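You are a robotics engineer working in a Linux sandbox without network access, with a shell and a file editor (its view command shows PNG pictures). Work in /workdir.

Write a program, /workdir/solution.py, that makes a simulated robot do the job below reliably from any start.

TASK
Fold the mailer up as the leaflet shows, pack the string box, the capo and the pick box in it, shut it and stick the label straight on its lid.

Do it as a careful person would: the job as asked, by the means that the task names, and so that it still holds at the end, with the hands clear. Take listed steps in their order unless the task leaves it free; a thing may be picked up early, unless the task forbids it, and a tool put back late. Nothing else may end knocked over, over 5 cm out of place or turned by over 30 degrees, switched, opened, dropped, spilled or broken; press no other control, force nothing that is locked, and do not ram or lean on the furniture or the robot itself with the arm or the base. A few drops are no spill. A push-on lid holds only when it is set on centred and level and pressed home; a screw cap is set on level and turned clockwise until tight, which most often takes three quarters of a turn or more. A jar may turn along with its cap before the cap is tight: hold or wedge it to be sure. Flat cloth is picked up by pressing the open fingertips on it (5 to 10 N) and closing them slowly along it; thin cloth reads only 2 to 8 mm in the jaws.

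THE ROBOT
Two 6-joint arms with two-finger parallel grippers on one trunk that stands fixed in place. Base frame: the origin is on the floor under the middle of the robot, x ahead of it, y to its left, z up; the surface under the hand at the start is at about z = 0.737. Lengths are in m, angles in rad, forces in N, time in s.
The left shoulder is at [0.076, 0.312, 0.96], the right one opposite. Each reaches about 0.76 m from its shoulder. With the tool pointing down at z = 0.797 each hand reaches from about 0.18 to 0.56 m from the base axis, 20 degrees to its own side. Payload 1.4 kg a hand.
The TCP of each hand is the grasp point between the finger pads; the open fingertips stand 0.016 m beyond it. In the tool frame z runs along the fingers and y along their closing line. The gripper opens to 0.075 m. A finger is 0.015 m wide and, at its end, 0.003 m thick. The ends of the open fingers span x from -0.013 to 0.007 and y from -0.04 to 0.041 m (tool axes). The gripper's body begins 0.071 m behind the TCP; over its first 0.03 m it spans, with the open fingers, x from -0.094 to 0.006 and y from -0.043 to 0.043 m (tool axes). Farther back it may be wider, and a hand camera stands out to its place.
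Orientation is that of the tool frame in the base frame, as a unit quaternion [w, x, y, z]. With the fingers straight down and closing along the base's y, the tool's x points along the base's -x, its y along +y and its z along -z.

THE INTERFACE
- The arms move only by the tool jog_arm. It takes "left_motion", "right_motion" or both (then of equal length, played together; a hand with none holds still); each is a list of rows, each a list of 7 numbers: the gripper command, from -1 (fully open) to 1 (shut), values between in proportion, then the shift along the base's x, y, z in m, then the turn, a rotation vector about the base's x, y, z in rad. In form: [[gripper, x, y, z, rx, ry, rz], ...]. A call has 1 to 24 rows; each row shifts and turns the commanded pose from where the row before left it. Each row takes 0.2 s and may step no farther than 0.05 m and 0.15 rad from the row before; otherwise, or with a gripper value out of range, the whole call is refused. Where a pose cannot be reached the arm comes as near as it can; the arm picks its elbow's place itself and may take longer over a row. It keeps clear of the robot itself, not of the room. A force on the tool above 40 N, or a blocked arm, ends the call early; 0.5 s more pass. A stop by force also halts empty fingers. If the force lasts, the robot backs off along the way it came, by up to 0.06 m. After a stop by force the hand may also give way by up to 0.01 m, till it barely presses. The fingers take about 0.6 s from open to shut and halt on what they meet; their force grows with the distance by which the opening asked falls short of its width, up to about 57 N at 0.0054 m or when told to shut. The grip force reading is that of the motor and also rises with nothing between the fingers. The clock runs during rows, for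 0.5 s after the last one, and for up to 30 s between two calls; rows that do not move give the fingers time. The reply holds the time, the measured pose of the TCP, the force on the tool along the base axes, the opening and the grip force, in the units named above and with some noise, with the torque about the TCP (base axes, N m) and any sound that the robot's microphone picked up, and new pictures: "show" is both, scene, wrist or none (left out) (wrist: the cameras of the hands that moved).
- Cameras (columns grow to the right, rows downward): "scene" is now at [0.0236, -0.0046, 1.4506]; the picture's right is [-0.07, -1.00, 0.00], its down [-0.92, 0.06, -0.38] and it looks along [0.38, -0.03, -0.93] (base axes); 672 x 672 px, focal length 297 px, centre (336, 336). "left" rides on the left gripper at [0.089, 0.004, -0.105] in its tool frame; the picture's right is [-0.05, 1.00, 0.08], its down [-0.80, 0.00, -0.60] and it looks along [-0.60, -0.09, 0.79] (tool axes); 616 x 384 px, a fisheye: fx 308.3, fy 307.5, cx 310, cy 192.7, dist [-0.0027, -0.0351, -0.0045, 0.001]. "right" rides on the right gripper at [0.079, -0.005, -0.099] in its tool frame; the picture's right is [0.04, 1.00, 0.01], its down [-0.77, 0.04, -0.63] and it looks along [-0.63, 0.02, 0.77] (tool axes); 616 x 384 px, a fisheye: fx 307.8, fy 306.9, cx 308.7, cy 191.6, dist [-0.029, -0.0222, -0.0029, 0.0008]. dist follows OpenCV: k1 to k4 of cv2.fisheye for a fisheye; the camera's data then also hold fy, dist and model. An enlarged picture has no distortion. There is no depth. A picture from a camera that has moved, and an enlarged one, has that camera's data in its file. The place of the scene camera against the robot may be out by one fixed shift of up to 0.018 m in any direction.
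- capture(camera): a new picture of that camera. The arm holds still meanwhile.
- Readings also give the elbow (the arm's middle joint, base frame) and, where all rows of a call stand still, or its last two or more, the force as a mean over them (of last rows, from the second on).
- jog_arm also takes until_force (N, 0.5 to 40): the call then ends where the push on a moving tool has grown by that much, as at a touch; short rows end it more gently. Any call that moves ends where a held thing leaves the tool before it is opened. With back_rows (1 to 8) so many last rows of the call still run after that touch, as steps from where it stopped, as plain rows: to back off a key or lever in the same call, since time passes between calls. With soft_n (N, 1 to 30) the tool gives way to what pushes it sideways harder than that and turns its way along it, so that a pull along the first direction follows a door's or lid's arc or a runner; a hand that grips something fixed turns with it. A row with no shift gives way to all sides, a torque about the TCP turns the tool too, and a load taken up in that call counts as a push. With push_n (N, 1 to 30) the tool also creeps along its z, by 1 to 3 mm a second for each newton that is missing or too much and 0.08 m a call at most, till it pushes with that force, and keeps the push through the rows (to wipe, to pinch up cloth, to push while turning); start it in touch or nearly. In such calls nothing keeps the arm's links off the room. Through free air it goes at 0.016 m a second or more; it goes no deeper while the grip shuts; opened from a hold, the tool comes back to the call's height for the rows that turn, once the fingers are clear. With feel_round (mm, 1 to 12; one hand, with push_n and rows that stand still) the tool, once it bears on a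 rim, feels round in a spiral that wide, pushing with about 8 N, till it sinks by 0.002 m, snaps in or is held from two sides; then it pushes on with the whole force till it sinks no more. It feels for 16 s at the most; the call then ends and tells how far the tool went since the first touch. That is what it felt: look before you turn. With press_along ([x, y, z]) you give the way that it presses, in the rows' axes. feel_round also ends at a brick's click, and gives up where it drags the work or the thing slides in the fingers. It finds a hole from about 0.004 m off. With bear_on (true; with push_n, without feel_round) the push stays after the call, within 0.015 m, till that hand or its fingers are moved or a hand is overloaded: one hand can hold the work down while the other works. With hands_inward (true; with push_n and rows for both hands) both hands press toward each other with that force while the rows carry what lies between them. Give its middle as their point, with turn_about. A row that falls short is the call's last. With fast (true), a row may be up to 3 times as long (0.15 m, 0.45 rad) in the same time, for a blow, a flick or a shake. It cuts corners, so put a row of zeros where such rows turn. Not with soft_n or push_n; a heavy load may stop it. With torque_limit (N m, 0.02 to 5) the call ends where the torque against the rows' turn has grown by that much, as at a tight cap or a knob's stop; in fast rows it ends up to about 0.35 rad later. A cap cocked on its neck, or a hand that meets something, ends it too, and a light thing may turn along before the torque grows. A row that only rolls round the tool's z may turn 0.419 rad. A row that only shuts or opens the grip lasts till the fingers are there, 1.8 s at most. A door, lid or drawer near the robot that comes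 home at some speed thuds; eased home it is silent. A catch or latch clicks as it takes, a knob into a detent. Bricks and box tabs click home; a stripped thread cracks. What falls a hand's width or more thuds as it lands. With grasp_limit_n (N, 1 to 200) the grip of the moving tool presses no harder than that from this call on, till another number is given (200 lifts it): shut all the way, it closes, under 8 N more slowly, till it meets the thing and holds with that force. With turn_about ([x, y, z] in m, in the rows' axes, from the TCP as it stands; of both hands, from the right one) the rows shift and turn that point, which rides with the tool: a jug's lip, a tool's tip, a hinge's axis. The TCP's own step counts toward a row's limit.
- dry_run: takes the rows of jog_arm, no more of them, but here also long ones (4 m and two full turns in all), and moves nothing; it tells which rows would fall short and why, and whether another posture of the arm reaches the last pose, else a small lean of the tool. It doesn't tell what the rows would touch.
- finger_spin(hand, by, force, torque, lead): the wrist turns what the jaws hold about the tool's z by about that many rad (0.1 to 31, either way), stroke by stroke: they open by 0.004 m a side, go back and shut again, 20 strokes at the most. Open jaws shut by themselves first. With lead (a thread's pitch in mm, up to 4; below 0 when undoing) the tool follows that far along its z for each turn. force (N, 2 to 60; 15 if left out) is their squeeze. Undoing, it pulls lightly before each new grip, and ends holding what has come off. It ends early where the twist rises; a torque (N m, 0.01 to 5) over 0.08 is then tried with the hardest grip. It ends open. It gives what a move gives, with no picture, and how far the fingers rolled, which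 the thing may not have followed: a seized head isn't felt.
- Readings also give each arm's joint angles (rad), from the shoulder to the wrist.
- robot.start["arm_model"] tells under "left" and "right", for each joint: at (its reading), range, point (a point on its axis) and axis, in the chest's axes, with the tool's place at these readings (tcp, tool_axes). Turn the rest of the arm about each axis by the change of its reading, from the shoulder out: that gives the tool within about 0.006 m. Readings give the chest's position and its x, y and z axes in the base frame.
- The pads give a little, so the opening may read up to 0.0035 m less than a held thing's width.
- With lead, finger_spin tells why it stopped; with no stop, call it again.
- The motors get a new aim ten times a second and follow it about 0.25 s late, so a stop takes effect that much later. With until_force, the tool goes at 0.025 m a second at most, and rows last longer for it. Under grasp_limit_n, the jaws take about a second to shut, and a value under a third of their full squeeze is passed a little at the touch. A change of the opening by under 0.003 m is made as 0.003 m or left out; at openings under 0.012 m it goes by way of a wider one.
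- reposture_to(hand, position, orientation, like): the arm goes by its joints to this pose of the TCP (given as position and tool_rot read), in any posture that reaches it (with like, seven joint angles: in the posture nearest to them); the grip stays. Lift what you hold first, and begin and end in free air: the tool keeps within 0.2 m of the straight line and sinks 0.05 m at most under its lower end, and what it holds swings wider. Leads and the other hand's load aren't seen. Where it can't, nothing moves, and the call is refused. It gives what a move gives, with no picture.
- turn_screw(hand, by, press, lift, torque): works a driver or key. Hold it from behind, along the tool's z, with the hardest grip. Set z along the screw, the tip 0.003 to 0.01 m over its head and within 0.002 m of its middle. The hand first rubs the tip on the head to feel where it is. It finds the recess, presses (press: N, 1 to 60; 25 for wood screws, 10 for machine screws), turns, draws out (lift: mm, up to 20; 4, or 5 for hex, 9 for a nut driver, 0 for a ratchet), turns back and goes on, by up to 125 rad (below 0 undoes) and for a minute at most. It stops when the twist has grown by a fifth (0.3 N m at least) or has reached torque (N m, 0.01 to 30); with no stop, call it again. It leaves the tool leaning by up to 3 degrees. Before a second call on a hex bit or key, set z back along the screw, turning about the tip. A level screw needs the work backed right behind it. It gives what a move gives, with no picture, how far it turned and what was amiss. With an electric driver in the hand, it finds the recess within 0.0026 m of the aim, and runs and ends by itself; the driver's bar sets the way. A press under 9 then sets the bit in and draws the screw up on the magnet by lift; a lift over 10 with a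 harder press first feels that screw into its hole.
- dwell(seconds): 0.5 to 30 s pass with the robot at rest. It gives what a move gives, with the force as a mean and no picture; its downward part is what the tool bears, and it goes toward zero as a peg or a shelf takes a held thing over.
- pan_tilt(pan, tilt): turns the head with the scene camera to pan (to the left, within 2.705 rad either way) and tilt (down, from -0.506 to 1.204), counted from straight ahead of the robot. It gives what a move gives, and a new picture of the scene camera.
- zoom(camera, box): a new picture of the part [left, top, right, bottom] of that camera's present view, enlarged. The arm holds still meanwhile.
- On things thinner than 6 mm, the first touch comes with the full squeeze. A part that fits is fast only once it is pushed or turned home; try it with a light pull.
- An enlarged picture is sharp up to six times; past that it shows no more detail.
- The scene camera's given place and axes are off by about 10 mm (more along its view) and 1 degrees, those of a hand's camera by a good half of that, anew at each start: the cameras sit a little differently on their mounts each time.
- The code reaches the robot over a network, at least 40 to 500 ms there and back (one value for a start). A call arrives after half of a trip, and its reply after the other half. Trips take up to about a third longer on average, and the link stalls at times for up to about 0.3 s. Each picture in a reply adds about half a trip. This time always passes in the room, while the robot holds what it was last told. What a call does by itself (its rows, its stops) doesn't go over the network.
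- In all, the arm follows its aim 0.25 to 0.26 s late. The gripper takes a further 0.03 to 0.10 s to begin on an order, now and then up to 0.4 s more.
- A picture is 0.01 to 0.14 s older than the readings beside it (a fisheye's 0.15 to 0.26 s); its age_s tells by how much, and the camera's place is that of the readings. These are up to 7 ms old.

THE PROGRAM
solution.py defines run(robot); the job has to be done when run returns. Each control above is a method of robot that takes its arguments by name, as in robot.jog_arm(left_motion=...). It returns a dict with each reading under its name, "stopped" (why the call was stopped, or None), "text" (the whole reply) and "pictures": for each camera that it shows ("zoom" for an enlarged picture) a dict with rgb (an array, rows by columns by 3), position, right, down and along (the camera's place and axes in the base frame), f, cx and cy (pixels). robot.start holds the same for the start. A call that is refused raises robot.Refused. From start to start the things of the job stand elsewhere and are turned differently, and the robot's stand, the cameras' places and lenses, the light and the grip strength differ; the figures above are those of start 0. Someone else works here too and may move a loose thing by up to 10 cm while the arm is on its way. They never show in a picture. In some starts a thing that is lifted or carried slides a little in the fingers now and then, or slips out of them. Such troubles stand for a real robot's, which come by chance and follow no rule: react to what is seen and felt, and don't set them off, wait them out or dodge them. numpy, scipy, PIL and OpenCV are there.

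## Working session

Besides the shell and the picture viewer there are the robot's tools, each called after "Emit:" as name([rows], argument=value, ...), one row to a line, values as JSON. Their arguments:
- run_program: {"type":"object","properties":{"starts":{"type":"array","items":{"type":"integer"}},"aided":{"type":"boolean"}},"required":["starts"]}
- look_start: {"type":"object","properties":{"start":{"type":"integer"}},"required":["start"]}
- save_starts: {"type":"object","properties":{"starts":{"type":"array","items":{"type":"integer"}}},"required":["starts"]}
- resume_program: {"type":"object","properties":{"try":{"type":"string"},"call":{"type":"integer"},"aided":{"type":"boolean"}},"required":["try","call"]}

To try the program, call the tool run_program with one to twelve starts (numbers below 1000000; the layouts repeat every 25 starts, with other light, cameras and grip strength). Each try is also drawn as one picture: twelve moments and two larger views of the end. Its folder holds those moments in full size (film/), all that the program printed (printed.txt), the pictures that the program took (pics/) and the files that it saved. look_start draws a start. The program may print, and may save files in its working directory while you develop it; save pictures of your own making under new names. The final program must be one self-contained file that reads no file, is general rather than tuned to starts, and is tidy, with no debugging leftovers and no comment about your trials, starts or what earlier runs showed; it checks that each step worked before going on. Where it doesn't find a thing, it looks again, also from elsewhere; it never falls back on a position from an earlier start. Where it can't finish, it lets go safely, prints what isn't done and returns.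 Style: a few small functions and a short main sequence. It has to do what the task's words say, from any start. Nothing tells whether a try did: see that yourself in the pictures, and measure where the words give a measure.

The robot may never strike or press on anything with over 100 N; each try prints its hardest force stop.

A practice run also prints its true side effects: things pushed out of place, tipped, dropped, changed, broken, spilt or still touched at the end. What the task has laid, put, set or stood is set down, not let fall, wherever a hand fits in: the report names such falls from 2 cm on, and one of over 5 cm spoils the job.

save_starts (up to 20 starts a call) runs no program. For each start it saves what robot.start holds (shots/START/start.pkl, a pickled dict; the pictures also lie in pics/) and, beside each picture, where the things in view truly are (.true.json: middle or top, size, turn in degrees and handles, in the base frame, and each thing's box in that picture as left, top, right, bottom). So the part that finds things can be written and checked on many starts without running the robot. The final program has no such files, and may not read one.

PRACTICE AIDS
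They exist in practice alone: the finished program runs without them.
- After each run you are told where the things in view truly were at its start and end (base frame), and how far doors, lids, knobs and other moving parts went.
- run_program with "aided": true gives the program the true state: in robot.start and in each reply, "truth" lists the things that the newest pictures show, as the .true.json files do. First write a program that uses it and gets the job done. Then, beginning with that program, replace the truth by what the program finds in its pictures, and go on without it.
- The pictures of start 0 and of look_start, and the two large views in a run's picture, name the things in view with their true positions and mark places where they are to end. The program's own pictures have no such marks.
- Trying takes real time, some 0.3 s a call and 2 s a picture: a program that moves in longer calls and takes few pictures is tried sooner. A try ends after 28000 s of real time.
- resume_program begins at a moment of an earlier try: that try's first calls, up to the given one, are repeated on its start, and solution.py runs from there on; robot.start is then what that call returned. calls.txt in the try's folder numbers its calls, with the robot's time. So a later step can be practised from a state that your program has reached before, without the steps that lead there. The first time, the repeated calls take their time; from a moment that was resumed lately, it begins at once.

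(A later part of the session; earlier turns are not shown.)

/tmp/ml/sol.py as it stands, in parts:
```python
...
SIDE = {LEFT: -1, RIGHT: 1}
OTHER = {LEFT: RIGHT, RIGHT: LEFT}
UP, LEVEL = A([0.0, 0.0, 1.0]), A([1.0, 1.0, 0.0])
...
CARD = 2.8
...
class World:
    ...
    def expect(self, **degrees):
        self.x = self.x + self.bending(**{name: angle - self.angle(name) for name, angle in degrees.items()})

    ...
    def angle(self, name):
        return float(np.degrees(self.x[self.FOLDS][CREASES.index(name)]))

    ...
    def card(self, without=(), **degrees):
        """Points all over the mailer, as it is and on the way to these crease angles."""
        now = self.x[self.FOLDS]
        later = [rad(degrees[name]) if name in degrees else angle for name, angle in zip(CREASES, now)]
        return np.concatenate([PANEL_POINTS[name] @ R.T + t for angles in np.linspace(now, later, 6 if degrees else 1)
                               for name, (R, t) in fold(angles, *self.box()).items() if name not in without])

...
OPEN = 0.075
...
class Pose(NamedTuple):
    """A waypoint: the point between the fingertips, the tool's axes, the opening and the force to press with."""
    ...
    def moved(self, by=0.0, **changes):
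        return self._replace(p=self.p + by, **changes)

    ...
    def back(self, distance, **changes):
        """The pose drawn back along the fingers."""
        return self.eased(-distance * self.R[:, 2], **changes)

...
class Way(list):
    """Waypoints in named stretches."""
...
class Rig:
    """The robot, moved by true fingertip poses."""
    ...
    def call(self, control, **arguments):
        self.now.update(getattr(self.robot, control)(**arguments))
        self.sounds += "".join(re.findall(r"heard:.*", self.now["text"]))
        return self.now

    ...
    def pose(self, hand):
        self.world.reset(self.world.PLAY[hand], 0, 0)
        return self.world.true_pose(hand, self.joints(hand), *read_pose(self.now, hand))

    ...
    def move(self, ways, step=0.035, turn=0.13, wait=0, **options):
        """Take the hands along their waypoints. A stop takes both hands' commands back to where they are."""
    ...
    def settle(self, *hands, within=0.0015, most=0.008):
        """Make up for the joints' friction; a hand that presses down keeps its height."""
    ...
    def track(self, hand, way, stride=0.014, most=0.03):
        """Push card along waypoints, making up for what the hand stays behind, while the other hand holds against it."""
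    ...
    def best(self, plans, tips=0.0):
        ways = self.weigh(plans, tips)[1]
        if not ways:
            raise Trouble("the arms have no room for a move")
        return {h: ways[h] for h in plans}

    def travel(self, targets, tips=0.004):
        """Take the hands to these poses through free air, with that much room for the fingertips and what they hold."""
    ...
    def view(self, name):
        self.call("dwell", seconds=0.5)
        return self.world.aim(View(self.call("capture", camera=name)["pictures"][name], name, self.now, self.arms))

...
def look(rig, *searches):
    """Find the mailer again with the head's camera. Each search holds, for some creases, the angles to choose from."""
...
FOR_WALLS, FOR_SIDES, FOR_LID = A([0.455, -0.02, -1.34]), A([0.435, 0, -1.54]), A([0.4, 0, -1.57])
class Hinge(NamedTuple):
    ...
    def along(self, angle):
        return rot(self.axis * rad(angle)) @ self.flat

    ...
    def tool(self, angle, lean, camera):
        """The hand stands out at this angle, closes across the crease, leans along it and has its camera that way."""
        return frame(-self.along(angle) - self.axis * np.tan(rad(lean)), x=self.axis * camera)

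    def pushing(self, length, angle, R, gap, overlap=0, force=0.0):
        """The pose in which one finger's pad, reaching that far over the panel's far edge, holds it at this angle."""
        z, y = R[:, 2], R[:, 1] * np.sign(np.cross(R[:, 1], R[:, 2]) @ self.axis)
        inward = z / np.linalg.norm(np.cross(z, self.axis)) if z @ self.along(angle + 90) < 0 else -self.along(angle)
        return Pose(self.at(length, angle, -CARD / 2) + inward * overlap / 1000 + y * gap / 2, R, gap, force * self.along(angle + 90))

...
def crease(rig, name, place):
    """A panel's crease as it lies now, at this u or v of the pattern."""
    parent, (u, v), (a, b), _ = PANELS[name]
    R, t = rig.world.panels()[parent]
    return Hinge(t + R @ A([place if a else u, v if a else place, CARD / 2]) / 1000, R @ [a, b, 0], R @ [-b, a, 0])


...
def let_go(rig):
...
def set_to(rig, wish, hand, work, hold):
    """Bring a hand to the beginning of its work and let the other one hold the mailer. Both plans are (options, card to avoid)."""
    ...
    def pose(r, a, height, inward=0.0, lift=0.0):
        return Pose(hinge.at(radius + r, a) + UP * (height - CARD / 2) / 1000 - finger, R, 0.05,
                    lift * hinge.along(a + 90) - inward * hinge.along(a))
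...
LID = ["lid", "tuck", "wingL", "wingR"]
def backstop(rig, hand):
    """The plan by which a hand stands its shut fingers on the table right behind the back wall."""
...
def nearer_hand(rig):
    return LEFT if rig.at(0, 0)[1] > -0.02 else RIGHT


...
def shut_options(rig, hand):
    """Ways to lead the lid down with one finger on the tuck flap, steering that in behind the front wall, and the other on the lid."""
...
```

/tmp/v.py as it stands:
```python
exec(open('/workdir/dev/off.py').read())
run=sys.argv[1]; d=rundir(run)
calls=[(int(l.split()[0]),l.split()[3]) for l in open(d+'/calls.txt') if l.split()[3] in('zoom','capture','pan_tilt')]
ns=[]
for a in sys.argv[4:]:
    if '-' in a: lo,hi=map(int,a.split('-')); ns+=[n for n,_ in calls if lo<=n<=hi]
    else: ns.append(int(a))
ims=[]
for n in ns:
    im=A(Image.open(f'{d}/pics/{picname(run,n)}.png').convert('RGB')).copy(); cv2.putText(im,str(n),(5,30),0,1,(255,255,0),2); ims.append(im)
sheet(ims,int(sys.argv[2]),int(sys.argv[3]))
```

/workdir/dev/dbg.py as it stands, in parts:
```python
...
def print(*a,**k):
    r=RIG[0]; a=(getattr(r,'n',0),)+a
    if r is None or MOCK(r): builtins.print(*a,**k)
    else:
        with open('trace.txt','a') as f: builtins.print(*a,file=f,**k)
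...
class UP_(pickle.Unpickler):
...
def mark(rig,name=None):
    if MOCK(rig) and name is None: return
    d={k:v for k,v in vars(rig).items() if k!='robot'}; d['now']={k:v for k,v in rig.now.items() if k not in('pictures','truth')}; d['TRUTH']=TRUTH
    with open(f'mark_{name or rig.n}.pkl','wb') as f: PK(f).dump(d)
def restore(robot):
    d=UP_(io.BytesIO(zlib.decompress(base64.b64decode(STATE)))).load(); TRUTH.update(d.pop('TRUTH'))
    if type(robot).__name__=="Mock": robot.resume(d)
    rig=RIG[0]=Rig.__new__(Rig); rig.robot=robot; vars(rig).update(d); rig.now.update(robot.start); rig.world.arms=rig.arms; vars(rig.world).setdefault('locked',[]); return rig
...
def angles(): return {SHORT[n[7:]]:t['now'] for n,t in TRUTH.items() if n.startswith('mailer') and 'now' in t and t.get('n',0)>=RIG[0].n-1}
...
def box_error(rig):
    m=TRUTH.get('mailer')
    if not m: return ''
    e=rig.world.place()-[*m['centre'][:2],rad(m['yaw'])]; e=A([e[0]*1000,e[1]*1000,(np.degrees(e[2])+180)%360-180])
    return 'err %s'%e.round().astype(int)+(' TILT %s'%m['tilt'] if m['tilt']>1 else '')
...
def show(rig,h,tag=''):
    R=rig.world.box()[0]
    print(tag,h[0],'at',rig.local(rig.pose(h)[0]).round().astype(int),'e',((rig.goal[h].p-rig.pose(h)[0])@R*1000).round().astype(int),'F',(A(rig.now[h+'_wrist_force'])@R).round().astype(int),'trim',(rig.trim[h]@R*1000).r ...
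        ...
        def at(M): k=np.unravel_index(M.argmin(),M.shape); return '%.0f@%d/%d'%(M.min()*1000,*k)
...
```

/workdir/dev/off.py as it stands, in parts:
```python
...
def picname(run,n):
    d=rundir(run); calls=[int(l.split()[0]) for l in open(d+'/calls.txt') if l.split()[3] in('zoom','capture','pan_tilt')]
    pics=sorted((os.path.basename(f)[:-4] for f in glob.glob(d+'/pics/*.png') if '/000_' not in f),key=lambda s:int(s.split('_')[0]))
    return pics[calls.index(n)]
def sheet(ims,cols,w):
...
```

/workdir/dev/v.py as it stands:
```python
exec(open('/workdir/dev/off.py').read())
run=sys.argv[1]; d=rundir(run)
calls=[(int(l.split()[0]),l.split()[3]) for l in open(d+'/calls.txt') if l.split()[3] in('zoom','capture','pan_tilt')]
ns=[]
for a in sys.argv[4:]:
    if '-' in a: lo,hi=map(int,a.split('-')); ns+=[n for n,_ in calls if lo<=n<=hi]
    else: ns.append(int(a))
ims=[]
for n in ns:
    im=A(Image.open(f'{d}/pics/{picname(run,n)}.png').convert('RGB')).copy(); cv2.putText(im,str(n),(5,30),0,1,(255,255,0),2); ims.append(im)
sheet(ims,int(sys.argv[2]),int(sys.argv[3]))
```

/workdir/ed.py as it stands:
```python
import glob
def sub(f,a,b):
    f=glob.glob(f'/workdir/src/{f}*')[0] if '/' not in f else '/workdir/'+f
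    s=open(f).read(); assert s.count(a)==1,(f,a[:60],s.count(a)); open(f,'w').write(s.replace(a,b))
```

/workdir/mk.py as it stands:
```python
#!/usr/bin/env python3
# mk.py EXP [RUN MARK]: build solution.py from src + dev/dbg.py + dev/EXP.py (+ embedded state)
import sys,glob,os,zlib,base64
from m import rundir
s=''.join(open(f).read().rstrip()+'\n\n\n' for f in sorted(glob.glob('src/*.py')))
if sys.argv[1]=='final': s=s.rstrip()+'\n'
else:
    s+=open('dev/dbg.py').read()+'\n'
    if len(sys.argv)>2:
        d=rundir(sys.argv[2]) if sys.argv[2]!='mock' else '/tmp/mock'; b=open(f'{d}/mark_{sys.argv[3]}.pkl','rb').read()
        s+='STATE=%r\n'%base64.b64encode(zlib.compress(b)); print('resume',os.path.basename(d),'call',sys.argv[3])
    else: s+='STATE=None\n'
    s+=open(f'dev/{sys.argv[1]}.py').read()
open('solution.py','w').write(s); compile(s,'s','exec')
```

View /tmp/a.png

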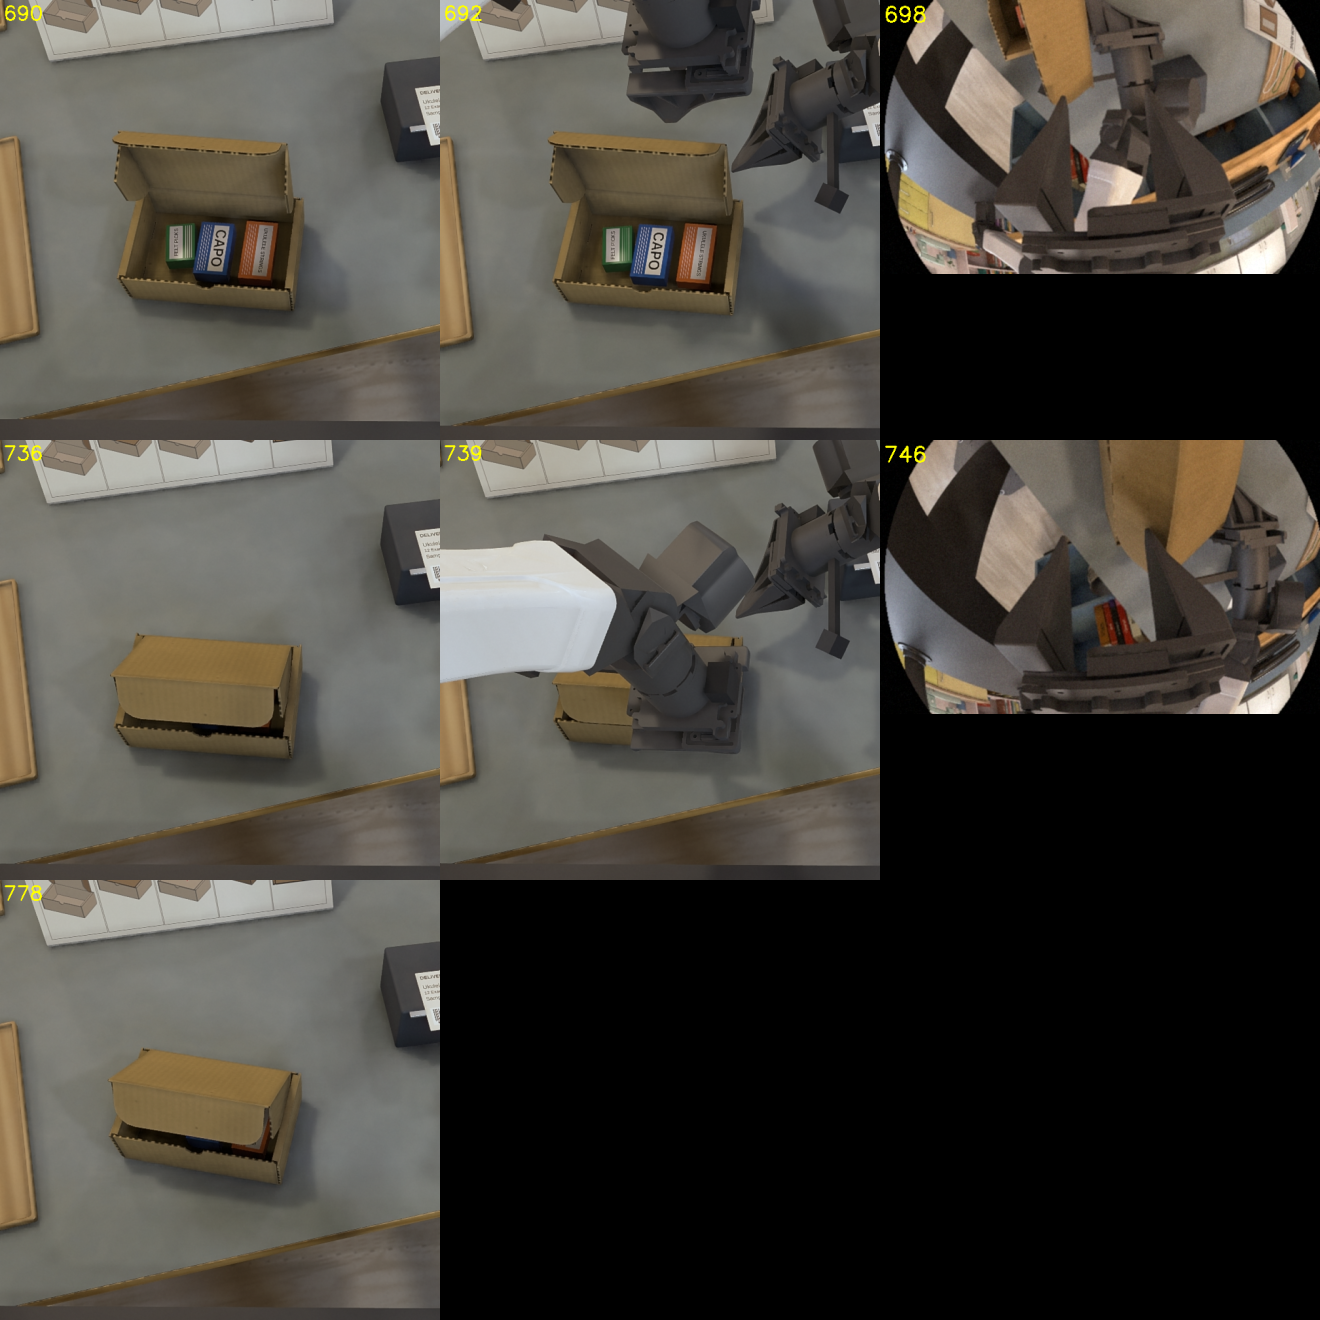

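```bash
cd /workdir; grep -ho 'tuck=1[4-9][0-9]' runs/0[6-9]*/trace.txt runs/0[6-9]*/printed.txt | sort | uniq -c | tail -4
cat > dev/x40.py <<'E'
def lidstate(rig,tag=''):
    a=angles(); print('   ',tag,' '.join(f'{k}={a[k]:.0f}' for k in('front','back','lid','tuck','wingL','wingR') if k in a),box_error(rig))
def _w(self,hand,drift):
    a=angles(); show(self,hand,' '.join(f'{k}={a[k]:.0f}' for k in('lid','tuck') if k in a))
Rig.watch=_w
def run(robot):
    rig=restore(robot); world=rig.world; hand=nearer_hand(rig)
    way = set_to(rig, FOR_LID, hand, (shut_options(rig, hand), world.card(LID)), backstop(rig, OTHER[hand]))
    rig.move({hand: way.near}); rig.settle(hand); rig.track(hand, way.lower, 0.016); rig.view(hand)
    ready = rig.goal[hand]
    rig.move({hand: [ready.moved(gap=0.018)]}, wait=3); lidstate(rig,'18'); rig.view(hand)
    rig.move({hand: [ready.moved(gap=0.0)]}, wait=3,grasp_limit_n=200); lidstate(rig,'0'); show(rig,hand); rig.view(hand)
    rig.call('dwell',seconds=20); lidstate(rig,'0')
    rig.trim[hand]*=0
    p=Pose(*rig.pose(hand),0.05); rig.move({hand:[p]},wait=2); lidstate(rig,'open'); rig.move({hand:[p.back(.07,gap=OPEN)]},step=.015); lidstate(rig,'off')
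    for k in range(3): rig.call('dwell',seconds=10); lidstate(rig,'later')
    let_go(rig); look(rig, {"lid": range(0, 95, 3), "tuck": range(40, 121, 10)}); mark(rig)
E
./mk.py x40 102_start3 690
```

```text
      1 tuck=149
      1 tuck=158
      1 tuck=159
      2 tuck=172
resume 102_start3 call 690
```

Emit:
resume_program(try="102_start3", call=690, aided=true)

```text
start 3: the program crashed; ended at 1295 s after 54 calls; force stops 1, the hardest at 40 N; side effects: none; picture: runs/103_start3/film.png
truly, at the start (base frame, m): mailer middle [0.443, 0.141, 0.745], turned -94.0 degrees; string box middle [0.322, 0.443, 0.757], turned -77.0 degrees; mailer inside top [0.447, 0.141, 0.746], turned -94.0 degrees; capo middle [0.409, 0.468, 0.76], turned -74.0 degrees; pick box middle [0.505, 0.491, 0.759], turned 2.0 degrees; label middle [0.565, -0.142, 0.818], turned -80.0 degrees; mailer right front ear middle [0.346, 0.026, 0.745], turned to -0.0 degrees (shut 90.0, open 0.0); mailer left front ear middle [0.364, 0.269, 0.745], turned to -0.0 degrees (shut 90.0, open 0.0); mailer left inner wall middle [0.456, 0.328, 0.745], turned to 0.0 degrees (shut 90.0, open 0.0); mailer left wall top middle [0.454, 0.298, 0.745], turned to 0.0 degrees (shut 90.0, open 0.0); spares tray middle [0.409, 0.468, 0.749], turned -74.0 degrees; mailer front wall middle [0.354, 0.148, 0.745], turned to 0.0 degrees (shut 90.0, open 0.0); mailer left outer wall middle [0.452, 0.267, 0.745], turned to 0.0 degrees (shut 90.0, open 0.0); mailer right outer wall middle [0.434, 0.016, 0.745], turned to 0.0 degrees (shut 90.0, open 0.0); mailer right wall top middle [0.431, -0.015, 0.745], turned to 0.0 degrees (shut 90.0, open 0.0); mailer right inner wall middle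 [0.429, -0.045, 0.745], turned to 0.0 degrees (shut 90.0, open 0.0)
truly, at the end (base frame, m): mailer middle [0.389, 0.138, 0.745], turned -94.0 degrees; string box middle [0.393, 0.087, 0.756], turned 176.0 degrees; mailer inside top [0.393, 0.137, 0.746], turned -94.0 degrees; capo middle [0.392, 0.142, 0.758], turned 177.0 degrees; pick box middle [0.4, 0.185, 0.757], turned 6.0 degrees; label middle [0.565, -0.142, 0.818], turned -80.0 degrees; empty can middle [0.284, -0.597, 0.965], turned -166.0 degrees; empty can middle [0.202, -0.617, 0.965], turned -166.0 degrees; spares tray middle [0.409, 0.468, 0.749], turned -74.0 degrees; mailer left wall top middle [0.395, 0.233, 0.8], turned to 92.5 degrees (shut 90.0, open 0.0); mailer left lid wing middle [0.413, 0.224, 0.849], turned to 86.7 degrees (shut 90.0, open 0.0); mailer left outer wall middle [0.395, 0.236, 0.773], turned to 89.5 degrees (shut 90.0, open 0.0); mailer left inner wall middle [0.395, 0.229, 0.773], turned to 87.9 degrees (shut 90.0, open 0.0); label feeder middle [0.603, -0.135, 0.781], turned -80.0 degrees; mailer right lid wing middle [0.402, 0.048, 0.849], turned to 86.5 degrees (shut 90.0, open 0.0)
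truly, parts that move: mailer right front ear turns from 90 (shut) to 0 (open) degrees: -0 at the start, -26 to 169 on the way, 89.5 at the end; mailer left front ear turns from 90 (shut) to 0 (open) degrees: -0 at the start, -26.8 to 167.3 on the way, 89.5 at the end; mailer left inner wall turns from 90 (shut) to 0 (open) degrees: 0 at the start, -5.2 to 115 on the way, 87.9 at the end; mailer left wall top turns from 90 (shut) to 0 (open) degrees: 0 at the start, 0 to 155.9 on the way, 92.5 at the end; mailer front wall turns from 90 (shut) to 0 (open) degrees: 0 at the start, 0 to 145.5 on the way, 89.5 at the end; mailer left outer wall turns from 90 (shut) to 0 (open) degrees: 0 at the start, -1.9 to 92.8 on the way, 89.5 at the end; mailer right outer wall turns from 90 (shut) to 0 (open) degrees: 0 at the start, 0 to 90.6 on the way, 89.5 at the end; mailer right wall top turns from 90 (shut) to 0 (open) degrees: 0 at the start, -0.3 to 157.1 on the way, 82.7 at the end
Traceback (most recent call last):
  File "solution.py", line 2247, in run
    let_go(rig); look(rig, {"lid": range(0, 95, 3), "tuck": range(40, 121, 10)}); mark(rig)
                 ~~~~^^^^^^^^^^^^^^^^^^^^^^^^^^^^^^^^^^^^^^^^^^^^^^^^^^^^^^^^^^^
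  File "solution.py", line 2037, in new
    def new(*a,**k): return f(old,*a,**k)
                            ~^^^^^^^^^^^^
  File "solution.py", line 2150, in _
    try: old(rig,*a)
         ~~~^^^^^^^^
  File "solution.py", line 1129, in look
    raise Trouble("the mailer is not to be made out")
<run_path>.Trouble: the mailer is not to be made out
```

```bash
cd /workdir; cat runs/103_start3/trace.txt | sed 's/  */ /g' | cut -c1-150; python3 dev/v.py 103_start3 3 440 699-778
```

```text
690 plan 1 0s l[ 45 55 232] t14@-147 c@178 | r[83 99 69] t52@1 c@-89
698 see left 0.42 n 62 [0. 0. 0.] err [ 0 1 -1]
704 lid=11 tuck=47 l at [ 45 38 200] e [ 0 -2 -1] F [1 2 1] trim [ 0 3 -3] gap 50.0
705 lid=15 tuck=49 l at [ 45 26 193] e [ 0 -1 0] F [0 0 1] trim [ 0 2 -3] gap 50.0
706 lid=19 tuck=54 l at [ 45 13 185] e [0 0 0] F [0 1 1] trim [ 0 2 -3] gap 50.0
707 lid=23 tuck=63 l at [ 45 4 173] e [0 2 0] F [1 1 3] trim [ 1 3 -3] gap 50.0
708 lid=28 tuck=71 l at [ 43 -6 160] e [2 4 1] F [2 0 4] trim [ 2 6 -2] gap 50.0
709 lid=33 tuck=81 l at [ 44 -12 147] e [1 6 1] F [ 0 -1 4] trim [ 3 11 -2] gap 46.1
710 lid=36 tuck=99 l at [ 43 -8 134] e [1 0 0] F [ 0 -3 4] trim [ 4 10 -1] gap 46.2
711 lid=40 tuck=116 l at [ 44 -11 119] e [1 0 1] F [ 0 -2 3] trim [ 5 10 -1] gap 39.3
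712 lid=40 tuck=127 l at [ 46 -6 112] e [-1 -7 -4] F [-1 -1 3] trim [ 4 4 -4] gap 39.4
713 lid=40 tuck=128 l at [ 47 -7 111] e [-2 -7 -2] F [-1 0 3] trim [ 2 -1 -5] gap 39.4
716 ! stopped in row 4 (left hand): the held thing left the tool; the commanded pose is now the []
717 18 front=90 back=91 lid=36 tuck=158 wingR=86 err [-1 3 -1]
720 0 front=90 back=91 lid=31 tuck=172 wingL=87 wingR=86 err [ 2 4 -2]
720 l at [ 50 10 123] e [ -5 -22 -14] F [-1 1 6] trim [0 0 0] gap 7.2
723 0 back=91 lid=31 tuck=172 wingL=87 wingR=86 err [ 2 4 -2]
724 open front=90 back=91 lid=21 tuck=104 wingL=87 wingR=86 err [ 2 4 -2]
725 off front=90 back=91 lid=21 tuck=104 wingL=87 wingR=86 err [ 2 4 -2]
726 later back=91 lid=21 tuck=104 wingL=87 wingR=86 err [ 2 4 -2]
727 later back=91 lid=21 tuck=104 wingL=87 wingR=86 err [ 2 4 -2]
728 later back=91 lid=21 tuck=104 wingL=87 wingR=86 err [ 2 4 -2]
728 done F6/13 (0.392 0.142 -95) err [ 2 4 -2] back=91 bearR=90 fearR=90 innerR=96 lid=21 outerR=90 topR=83 tuck=104 wingL=87 wingR=86
733 see scene 0.29 n 364 [0. 0. 0.] err [-21 1 0]
736 see scene 0.30 n 366 [0. 0. 0.] err [-23 1 -1]
739 see scene 0.05 n 385 [0. 0. 0.] err [-37 272 33]
742 see scene 0.03 n 321 [0. 0. 0.] err [-35 275 39]
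744 look (0.354 0.413 -55) err [-35 275 39] fearL=90 innerL=88~96 outerL=90 topL=92~84Traceback (most recent call last):
  File "/workdir/dev/v.py", line 10, in <module>
    im=A(Image.open(f'{d}/pics/{picname(run,n)}.png').convert('RGB')).copy(); cv2.putText(im,str(n),(5,30),0,1,(255,255,0),2); ims.append(im)
                                ~~~~~~~^^^^^^^
  File "<string>", line 28, in picname
IndexError: list index out of range
```

View /tmp/a.png

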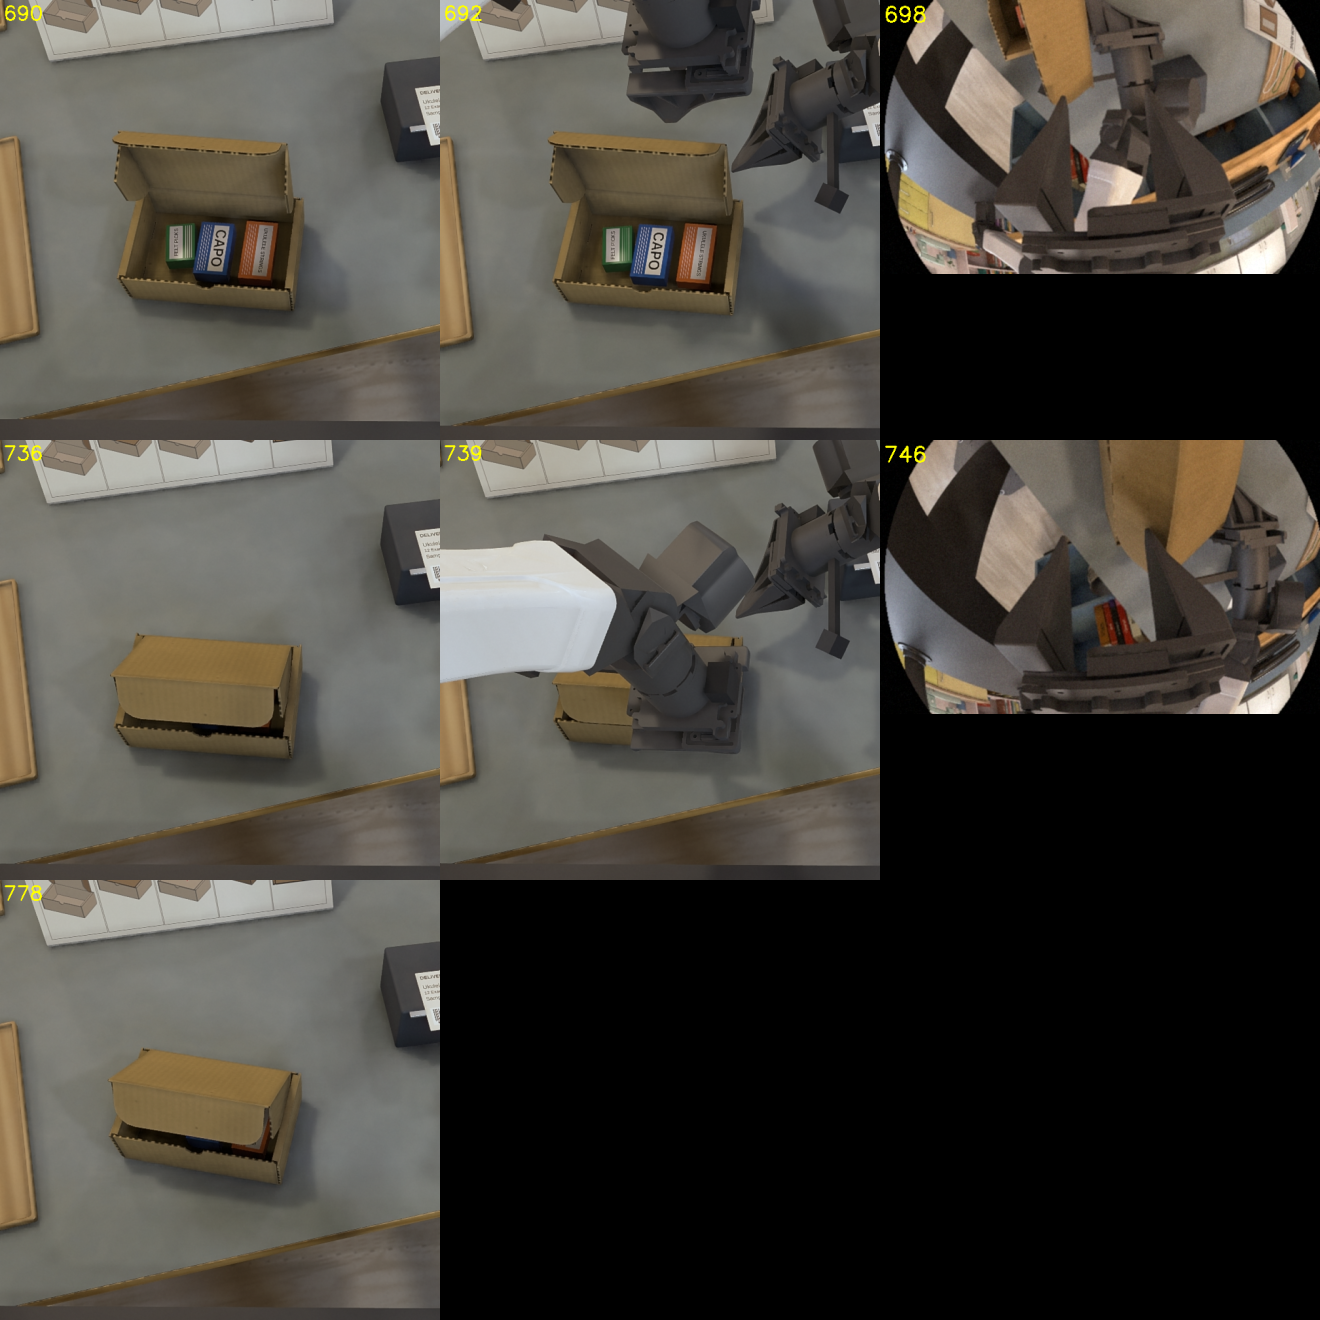

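```bash
cd /workdir; python3 - <<'E'
from ed import sub
sub('dev/off.py',"    return pics[calls.index(n)]","    return pics[calls.index(n)-len(calls)]")
sub('dev/v.py',"run=sys.argv[1]","os.system('rm -f /tmp/a.png'); run=sys.argv[1]")
E
for r in 077 086 087; do echo == $r; cat runs/${r}_start13/trace.txt | sed 's/  */ /g' | cut -c1-140 | tail -9; done
```

```text
== 077
== 086
== 087cat: runs/077_start13/trace.txt: No such file or directory
cat: runs/086_start13/trace.txt: No such file or directory
cat: runs/087_start13/trace.txt: No such file or directory
```

```bash
cd /workdir; for r in 077 086 087; do echo == $r; cat runs/${r}_start13/printed.txt | sed 's/  */ /g' | cut -c1-140 | tail -9; done
```

```text
== 077
6 [ 5 -27 91] F [0 0 3] lag [ -7 -16 -18] g38.1 423 box [448 95 751 -99 0] lid=54 tuck=127 wingR=-4
7 [ 4 -31 82] F [0 0 4] lag [ -6 -16 -20] g38.1 425 innerR=86 lid=62 topL=94 topR=93 wingL=-6 wingR=-7
8 [ 4 -42 84] F [0 1 3] lag [ -6 -19 -13] g60.5 427 box [446 96 751 -99 0] fearL=90 tuck=104
9 [ 5 -48 72] F [1 2 4] lag [ -8 -27 -14] g60.5 429 innerL=85 lid=71 topR=95 wingL=-12 wingR=-12
10 [ -2 -62 50] F [ 0 1 10] lag [-17 -47 -34] g60.2 431 box [439 101 751 -99 0] lid=89 tuck=102 wingL=-25 wingR=-25
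11 [ -1 -73 97] F [-1 1 0] lag [2 2 5] g60.2 433 box [427 105 751 -99 0] lid=60 wingL=-11 wingR=-11
 434 
 seen 0.86 [423.6 99. 751.2] -100.7
mark shut 434 t 670.7
== 086
[45. -6. 72.] [-1. -2. 7.] 435 lid=66
[47. -5. 68.] [-4. -4. 10.] 437 lid=70 tuck=117
[50. -1. 66.] [-7. -6. 17.] 439 box [418 25 754 -84 3] lid=75
[ 41. -14. 77.] [1. 2. 2.] 442 box [415 29 751 -85 0] lid=67 tuck=102
[ 29. -27. 156.] [-1. 0. -0.] 444 
 446 
 seen 0.82 [410.3 25.7 751.2] -85.9
 448 
 seen 0.82 [410.3 25.6 751.2] -85.9
== 087
[ 32. -29. 58.] [-2. -2. 5.] 431 lid=91 tuck=88
[ 38. -26. 58.] [-3. -3. 8.] 433 box [418 25 751 -84 0] 
[ 38. -25. 57.] [-6. -4. 14.] 435 
[ 35. -26. 59.] [1. 0. 0.] 438 
[ 29. -35. 140.] [-2. 0. -0.] 440 
 442 
 seen 0.96 [413.9 21.8 751.2] -85.3
 444 
 seen 0.96 [413.9 21.8 751.2] -85.3
```

```bash
cd /workdir; cat >> dev/dbg.py <<'E'
def lidstate(rig,tag=''):
    a=angles(); print('   ',tag,' '.join(f'{k}={a[k]:.0f}' for k in('front','back','lid','tuck','wingL','wingR') if k in a),box_error(rig))
def watching(*names):
    def _w(self,hand,drift):
        a=angles(); show(self,hand,' '.join(f'{k}={a[k]:.0f}' for k in names if k in a))
    Rig.watch=_w
E
cat > dev/x40.py <<'E'
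def press_options(rig,hand):
    lid=crease(rig,'lid',0); a=rig.world.angle('lid'); s=SIDE[hand]
    for lean,camera,first in product((0,12,24),(1,-1),(0,-10,-20)):
        push=[lid.pushing(119.5,angle,lid.tool(np.interp(angle,(20,60),(first,0)),s*lean,camera),0,25) for angle in np.linspace(a-4,91,8)]
        yield (lean/20)**2+(20+first)/10,Way(near=[push[0].back(.06)],push=push,leave=[push[-1].moved(UP*.09)])
def run(robot):
    rig=restore(robot); world=rig.world; hand=nearer_hand(rig)
    way = set_to(rig, FOR_LID, hand, (shut_options(rig, hand), world.card(LID)), backstop(rig, OTHER[hand]))
    rig.move({hand: way.near}); rig.settle(hand); rig.track(hand, way.lower[:4], 0.016)
    ready = rig.goal[hand]
    rig.move({hand: [ready.moved(gap=0.0)]}, wait=3,grasp_limit_n=200); lidstate(rig,'0'); show(rig,hand)
    rig.call('dwell',seconds=8); lidstate(rig,'0')
    rig.trim[hand]*=0
    p=Pose(*rig.pose(hand),0.05); rig.move({hand:[p]},wait=2); rig.move({hand:[p.back(.07,gap=OPEN)]},step=.015); lidstate(rig,'off')
    world.expect(lid=20,tuck=104)
    let_go(rig); look(rig, {"lid": range(0, 95, 3), "tuck": range(40, 121, 10)}); mark(rig); print('mark')
    way=rig.best({hand:(list(press_options(rig,hand)),world.card(LID))})[hand]
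    rig.travel({hand:way[0]})
    for p in way.push: rig.move({hand:[p]},step=.012); lidstate(rig); show(rig,hand)
    rig.move({hand:[p.moved(force=-6*UP)]},step=.012,wait=15); lidstate(rig); show(rig,hand)
    rig.move({hand:way.leave},step=.012); lidstate(rig)
    world.expect(lid=90)
    let_go(rig); look(rig, {"lid": range(0, 95, 3), "tuck": range(40, 121, 10)}); mark(rig)
    rig.call('dwell',seconds=30); lidstate(rig,'later')
E
./mk.py x40 102_start3 690
```

```text
resume 102_start3 call 690
```

Emit:
resume_program(try="102_start3", call=690, aided=true)

```text
start 3: the program crashed; ended at 1264 s after 53 calls; force stops 0; side effects: none; picture: runs/104_start3/film.png
truly, at the start (base frame, m): mailer middle [0.443, 0.141, 0.745], turned -94.0 degrees; string box middle [0.322, 0.443, 0.757], turned -77.0 degrees; mailer inside top [0.447, 0.141, 0.746], turned -94.0 degrees; capo middle [0.409, 0.468, 0.76], turned -74.0 degrees; pick box middle [0.505, 0.491, 0.759], turned 2.0 degrees; label middle [0.565, -0.142, 0.818], turned -80.0 degrees; mailer right front ear middle [0.346, 0.026, 0.745], turned to -0.0 degrees (shut 90.0, open 0.0); mailer left front ear middle [0.364, 0.269, 0.745], turned to -0.0 degrees (shut 90.0, open 0.0); mailer left inner wall middle [0.456, 0.328, 0.745], turned to 0.0 degrees (shut 90.0, open 0.0); mailer left wall top middle [0.454, 0.298, 0.745], turned to 0.0 degrees (shut 90.0, open 0.0); spares tray middle [0.409, 0.468, 0.749], turned -74.0 degrees; mailer front wall middle [0.354, 0.148, 0.745], turned to 0.0 degrees (shut 90.0, open 0.0); mailer left outer wall middle [0.452, 0.267, 0.745], turned to 0.0 degrees (shut 90.0, open 0.0); mailer right outer wall middle [0.434, 0.016, 0.745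], turned to 0.0 degrees (shut 90.0, open 0.0); mailer right wall top middle [0.431, -0.015, 0.745], turned to 0.0 degrees (shut 90.0, open 0.0); mailer right inner wall middle [0.429, -0.045, 0.745], turned to 0.0 degrees (shut 90.0, open 0.0)
truly, at the end (base frame, m): mailer middle [0.293, 0.141, 0.745], turned -87.0 degrees; string box middle [0.31, 0.089, 0.756], turned -176.0 degrees; mailer inside top [0.297, 0.141, 0.746], turned -87.0 degrees; capo middle [0.305, 0.146, 0.758], turned -177.0 degrees; pick box middle [0.307, 0.191, 0.757], turned 12.0 degrees; label middle [0.565, -0.142, 0.818], turned -80.0 degrees; empty can middle [0.284, -0.597, 0.965], turned -166.0 degrees; empty can middle [0.202, -0.617, 0.965], turned -166.0 degrees; spares tray middle [0.409, 0.468, 0.749], turned -74.0 degrees; mailer left lid wing middle [0.31, 0.23, 0.852], turned to 86.5 degrees (shut 90.0, open 0.0); mailer left wall top middle [0.288, 0.236, 0.8], turned to 92.5 degrees (shut 90.0, open 0.0); mailer left outer wall middle [0.288, 0.239, 0.773], turned to 89.5 degrees (shut 90.0, open 0.0); mailer left inner wall middle [0.288, 0.232, 0.773], turned to 87.9 degrees (shut 90.0, open 0.0); mailer tuck flap middle [0.294, 0.141, 0.9], turned to 103.0 degrees (shut 90.0, open 0.0); mailer lid middle [0.334, 0.143, 0.857], turned to 17.5 degrees (shut 90.0, open 0.0); mailer front wall middle [0.232, 0.137, 0.772], turned to 89.5 degrees (shut 90.0, open 0.0)
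truly, parts that move: mailer right front ear turns from 90 (shut) to 0 (open) degrees: -0 at the start, -0 to 89.5 on the way, 89.5 at the end; mailer left front ear turns from 90 (shut) to 0 (open) degrees: -0 at the start, -0 to 89.5 on the way, 89.5 at the end; mailer left inner wall turns from 90 (shut) to 0 (open) degrees: 0 at the start, 0 to 87.9 on the way, 87.9 at the end; mailer left wall top turns from 90 (shut) to 0 (open) degrees: 0 at the start, 0 to 92.5 on the way, 92.5 at the end; mailer front wall turns from 90 (shut) to 0 (open) degrees: 0 at the start, 0 to 89.5 on the way, 89.5 at the end; mailer left outer wall turns from 90 (shut) to 0 (open) degrees: 0 at the start, 0 to 89.5 on the way, 89.5 at the end; mailer right outer wall turns from 90 (shut) to 0 (open) degrees: 0 at the start, 0 to 89.5 on the way, 89.5 at the end; mailer right wall top turns from 90 (shut) to 0 (open) degrees: 0 at the start, 0 to 82.7 on the way, 82.7 at the end
Traceback (most recent call last):
  File "solution.py", line 2259, in run
    let_go(rig); look(rig, {"lid": range(0, 95, 3), "tuck": range(40, 121, 10)}); mark(rig)
                 ~~~~^^^^^^^^^^^^^^^^^^^^^^^^^^^^^^^^^^^^^^^^^^^^^^^^^^^^^^^^^^^
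  File "solution.py", line 2037, in new
    def new(*a,**k): return f(old,*a,**k)
                            ~^^^^^^^^^^^^
  File "solution.py", line 2150, in _
    try: old(rig,*a)
         ~~~^^^^^^^^
  File "solution.py", line 1129, in look
    raise Trouble("the mailer is not to be made out")
<run_path>.Trouble: the mailer is not to be made out
```

```bash
cd /workdir; cat runs/104_start3/trace.txt | sed 's/  */ /g' | cut -c1-150
```

```text
690 plan 1 0s l[ 45 55 232] t14@-147 c@178 | r[83 99 69] t52@1 c@-89
698 see left 0.45 n 64 [0. 0. 0.] err [ 0 1 -1]
712 0 front=90 back=91 lid=24 tuck=172 wingL=87 wingR=86 err [-1 5 -1]
712 l at [ 49 17 144] e [ -4 -26 -17] F [ 0 -1 5] trim [ 5 11 -1] gap 4.7
713 0 front=90 back=91 lid=24 tuck=172 wingL=87 wingR=86 err [-1 5 -1]
715 off front=90 back=91 lid=16 tuck=104 wingL=87 wingR=86 err [-1 5 -1]
715 done F5/13 (0.393 0.142 -95) err [-1 5 -1] back=91 bearL=90 fearR=90 front=90 innerR=96 lid=16 outerR=90 topR=83 tuck=104 wingL=87 wingR=86
719 see scene 0.61 n 362 [-1.6 -0.2 0. ] err [0 1 0]
719 look (0.393 0.138 -94) err [0 1 0] innerL=88~96 outerL=90 topL=92~84
719 mark
719 best 3 l[-12 43 207] t12@171 c@0
721 back=91 lid=16 tuck=103 wingL=87 wingR=86 err [0 1 0]
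721 l at [ -2 39 154] e [ 2 3 -6] F [0 1 1] trim [0 0 0] gap 0.0
722 front=90 back=91 lid=20 tuck=103 wingL=87 wingR=86 err [2 1 0]
722 l at [ -2 26 145] e [ 2 -1 -3] F [0 1 0] trim [0 0 0] gap 0.0
723 front=90 back=91 lid=25 tuck=103 wingL=87 wingR=86 err [10 1 -1]
723 l at [ 0 13 138] e [ 0 -3 -4] F [0 1 0] trim [0 0 0] gap 0.0
724 front=90 back=91 lid=27 tuck=103 wingL=87 wingR=86 err [23 0 -1]
724 l at [ 0 1 128] e [ 0 -5 -6] F [0 1 1] trim [0 0 0] gap 0.0
725 front=90 back=91 lid=27 tuck=103 wingL=87 wingR=86 err [40 -1 -2]
725 l at [ 0 -9 115] e [ 0 -6 -6] F [-1 2 1] trim [0 0 0] gap 0.0
726 front=90 back=91 lid=24 tuck=103 wingL=87 wingR=86 err [56 -1 -3]
726 l at [ 0 -15 102] e [ 0 -8 -8] F [0 1 2] trim [0 0 0] gap 0.0
727 back=91 lid=25 tuck=103 wingL=86 wingR=86 err [66 -1 -3]
727 l at [ 1 -20 88] e [ -1 -9 -11] F [0 1 1] trim [0 0 0] gap 0.0
728 back=91 lid=24 tuck=103 wingL=86 wingR=86 err [75 -1 -5]
728 l at [ 2 -20 72] e [ -2 -11 -12] F [0 1 1] trim [0 0 0] gap 0.0
729 peak (0.393 0.138 -94) err [91 -2 -7] lid=22
729 back=91 lid=22 tuck=103 wingL=86 wingR=86 err [91 -2 -7]
729 l at [ -6 -30 57] e [ 6 -1 2] F [0 1 1] trim [0 0 0] gap 0.0
730 back=91 lid=18 tuck=103 wingL=86 wingR=86 err [100 -3 -7]
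730 done F3/1 (0.393 0.138 -94) err [100 -3 -7] lid=18
732 see scene 0.09 n 318 [0. 0. 0.] err [ 24 8 -13]
735 see scene 0.22 n 393 [0. 0. 0.] err [2 1 4]
738 see scene 0.45 n 388 [0. 0. 0.] err [-1 0 0]
741 see scene 0.43 n 388 [0. 0. 0.] err [-1 0 0]
743 look (0.292 0.141 -87) err [-1 0 0] innerL=88~96 lid=18~90 topL=92~84
```

```bash
cd /workdir; python3 - <<'E'
s=open('dev/x40.py').read()
a=s.index('def press_options'); b=s.index('def run')
s='''def press_options(rig,hand):
    lid=crease(rig,'lid',0); a=rig.world.angle('lid'); s=SIDE[hand]
    for lean,camera in product((0,12,24),(1,-1)):
        push=[Pose(lid.at(np.interp(angle,(15,40),(104,93)),angle,-CARD/2)+gap/2*lid.along(90),lid.tool(0,s*lean,camera),gap) for angle in np.linspace(a,91,8) for gap in [np.interp(angle,(50,75),(.032,.055))]]
        yield (lean/20)**2,Way(near=[push[0].moved(rig.way(0,1)*.008+UP*h) for h in (.06,.012)],push=push,leave=[push[-1].moved(UP*.09)])
'''+s[b:].replace("    for p in way.push","    rig.move({hand:way.near}); rig.settle(hand)\n    for p in way.push")
open('dev/x40.py','w').write(s)
E
./mk.py x40 102_start3 690
```

```text
resume 102_start3 call 690
```

Emit:
resume_program(try="102_start3", call=690, aided=true)

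```text
start 3: the program ran to its end; ended at 1283 s after 46 calls; force stops 0; side effects: none; picture: runs/105_start3/film.png
truly, at the start (base frame, m): mailer middle [0.443, 0.141, 0.745], turned -94.0 degrees; string box middle [0.322, 0.443, 0.757], turned -77.0 degrees; mailer inside top [0.447, 0.141, 0.746], turned -94.0 degrees; capo middle [0.409, 0.468, 0.76], turned -74.0 degrees; pick box middle [0.505, 0.491, 0.759], turned 2.0 degrees; label middle [0.565, -0.142, 0.818], turned -80.0 degrees; mailer right front ear middle [0.346, 0.026, 0.745], turned to -0.0 degrees (shut 90.0, open 0.0); mailer left front ear middle [0.364, 0.269, 0.745], turned to -0.0 degrees (shut 90.0, open 0.0); mailer left inner wall middle [0.456, 0.328, 0.745], turned to 0.0 degrees (shut 90.0, open 0.0); mailer left wall top middle [0.454, 0.298, 0.745], turned to 0.0 degrees (shut 90.0, open 0.0); spares tray middle [0.409, 0.468, 0.749], turned -74.0 degrees; mailer front wall middle [0.354, 0.148, 0.745], turned to 0.0 degrees (shut 90.0, open 0.0); mailer left outer wall middle [0.452, 0.267, 0.745], turned to 0.0 degrees (shut 90.0, open 0.0); mailer right outer wall middle [0.434, 0.016, 0.745], turned to 0.0 degrees (shut 90.0, open 0.0); mailer right wall top middle [0.431, -0.015, 0.745], turned to 0.0 degrees (shut 90.0, open 0.0); mailer right inner wall middle [0.429, -0.045, 0.745], turned to 0.0 degrees (shut 90.0, open 0.0)
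truly, at the end (base frame, m): mailer middle [0.386, 0.142, 0.745], turned -94.0 degrees; string box middle [0.388, 0.092, 0.756], turned 176.0 degrees; mailer inside top [0.39, 0.142, 0.746], turned -94.0 degrees; capo middle [0.389, 0.146, 0.758], turned 176.0 degrees; label middle [0.565, -0.142, 0.818], turned -80.0 degrees; empty can middle [0.284, -0.597, 0.965], turned -166.0 degrees; empty can middle [0.202, -0.617, 0.965], turned -166.0 degrees; spares tray middle [0.409, 0.468, 0.749], turned -74.0 degrees; mailer left wall top middle [0.392, 0.237, 0.8], turned to 92.5 degrees (shut 90.0, open 0.0); mailer left outer wall middle [0.392, 0.24, 0.773], turned to 89.5 degrees (shut 90.0, open 0.0); mailer left lid wing middle [0.39, 0.23, 0.779], turned to 87.7 degrees (shut 90.0, open 0.0); mailer left inner wall middle [0.392, 0.234, 0.773], turned to 87.9 degrees (shut 90.0, open 0.0); mailer front wall middle [0.324, 0.146, 0.772], turned to 89.4 degrees (shut 90.0, open 0.0); mailer tuck flap middle [0.332, 0.146, 0.775], turned to 102.6 degrees (shut 90.0, open 0.0); mailer lid middle [0.386, 0.142, 0.799], turned to 89.1 degrees (shut 90.0, open 0.0); label feeder middle [0.603, -0.135, 0.781], turned -80.0 degrees
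truly, parts that move: mailer right front ear turns from 90 (shut) to 0 (open) degrees: -0 at the start, -0 to 89.5 on the way, 89.5 at the end; mailer left front ear turns from 90 (shut) to 0 (open) degrees: -0 at the start, -0 to 89.5 on the way, 89.5 at the end; mailer left inner wall turns from 90 (shut) to 0 (open) degrees: 0 at the start, 0 to 87.9 on the way, 87.9 at the end; mailer left wall top turns from 90 (shut) to 0 (open) degrees: 0 at the start, 0 to 92.5 on the way, 92.5 at the end; mailer front wall turns from 90 (shut) to 0 (open) degrees: 0 at the start, 0 to 89.5 on the way, 89.4 at the end; mailer left outer wall turns from 90 (shut) to 0 (open) degrees: 0 at the start, 0 to 89.5 on the way, 89.5 at the end; mailer right outer wall turns from 90 (shut) to 0 (open) degrees: 0 at the start, 0 to 89.5 on the way, 89.5 at the end; mailer right wall top turns from 90 (shut) to 0 (open) degrees: 0 at the start, 0 to 82.7 on the way, 82.7 at the end
```

```bash
cd /workdir; tail -n +9 runs/105_start3/trace.txt | sed 's/  */ /g; s/front=90 //; s/back=91 //' | cut -c1-150
```

```text
719 look (0.392 0.139 -94) err [0 1 0] innerL=88~96 outerL=90 topL=92~84
719 mark
719 best 1 l[ 0 27 216] t12@171 c@0
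724 lid=19 tuck=108 wingL=87 wingR=86 err [0 1 0]
724 l at [ 0 19 157] e [ 0 1 -1] F [0 0 1] trim [ 1 3 -3] gap 32.4
725 lid=23 tuck=109 wingL=87 wingR=86 err [0 1 0]
725 l at [ 1 6 147] e [-1 -2 -2] F [-1 1 2] trim [ 1 3 -3] gap 32.4
726 lid=30 tuck=113 wingL=87 wingR=86 err [0 1 0]
726 l at [ 1 -3 137] e [-1 -5 -5] F [0 0 2] trim [ 1 3 -3] gap 31.7
727 lid=38 tuck=115 wingL=87 wingR=86 err [0 1 0]
727 l at [ 2 -13 127] e [-2 -7 -7] F [1 1 2] trim [ 1 3 -3] gap 31.7
728 lid=44 tuck=109 wingL=87 wingR=87 err [1 1 0]
728 l at [ 3 -21 116] e [ -3 -14 -8] F [0 2 3] trim [ 1 3 -3] gap 40.9
729 lid=55 tuck=103 wingL=88 wingR=88 err [1 1 0]
729 l at [ 3 -32 100] e [ -3 -16 -7] F [0 2 3] trim [ 1 3 -3] gap 51.0
730 lid=67 tuck=103 wingL=88 wingR=88 err [1 1 0]
730 l at [ 3 -40 85] e [ -3 -15 -8] F [0 1 2] trim [ 1 3 -3] gap 55.1
731 lid=82 tuck=103 wingL=88 wingR=89 err [2 1 0]
731 l at [ 4 -45 67] e [ -4 -12 -7] F [-1 1 2] trim [ 1 3 -3] gap 55.0
732 peak (0.392 0.139 -94) err [ 5 -3 0] lid=91 wingR=89
732 front=89 lid=91 tuck=103 wingL=88 wingR=89 err [ 5 -3 0]
732 l at [ -1 -51 55] e [ 1 -6 5] F [0 0 1] trim [ 1 3 -3] gap 55.0
733 front=89 lid=89 tuck=103 wingL=88 wingR=89 err [ 6 -3 0]
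733 done F4/2 (0.392 0.139 -94) err [ 6 -3 0] lid=89
735 see scene 0.49 n 342 [ 0.1 -0.8 0.1] err [-1 1 0]
735 look (0.385 0.143 -94) err [-1 1 0] innerL=88~96 topL=92~84 tuck=103~109 wingL=88~65
736 later front=89 tuck=103 wingL=88 err [-1 1 0]
```

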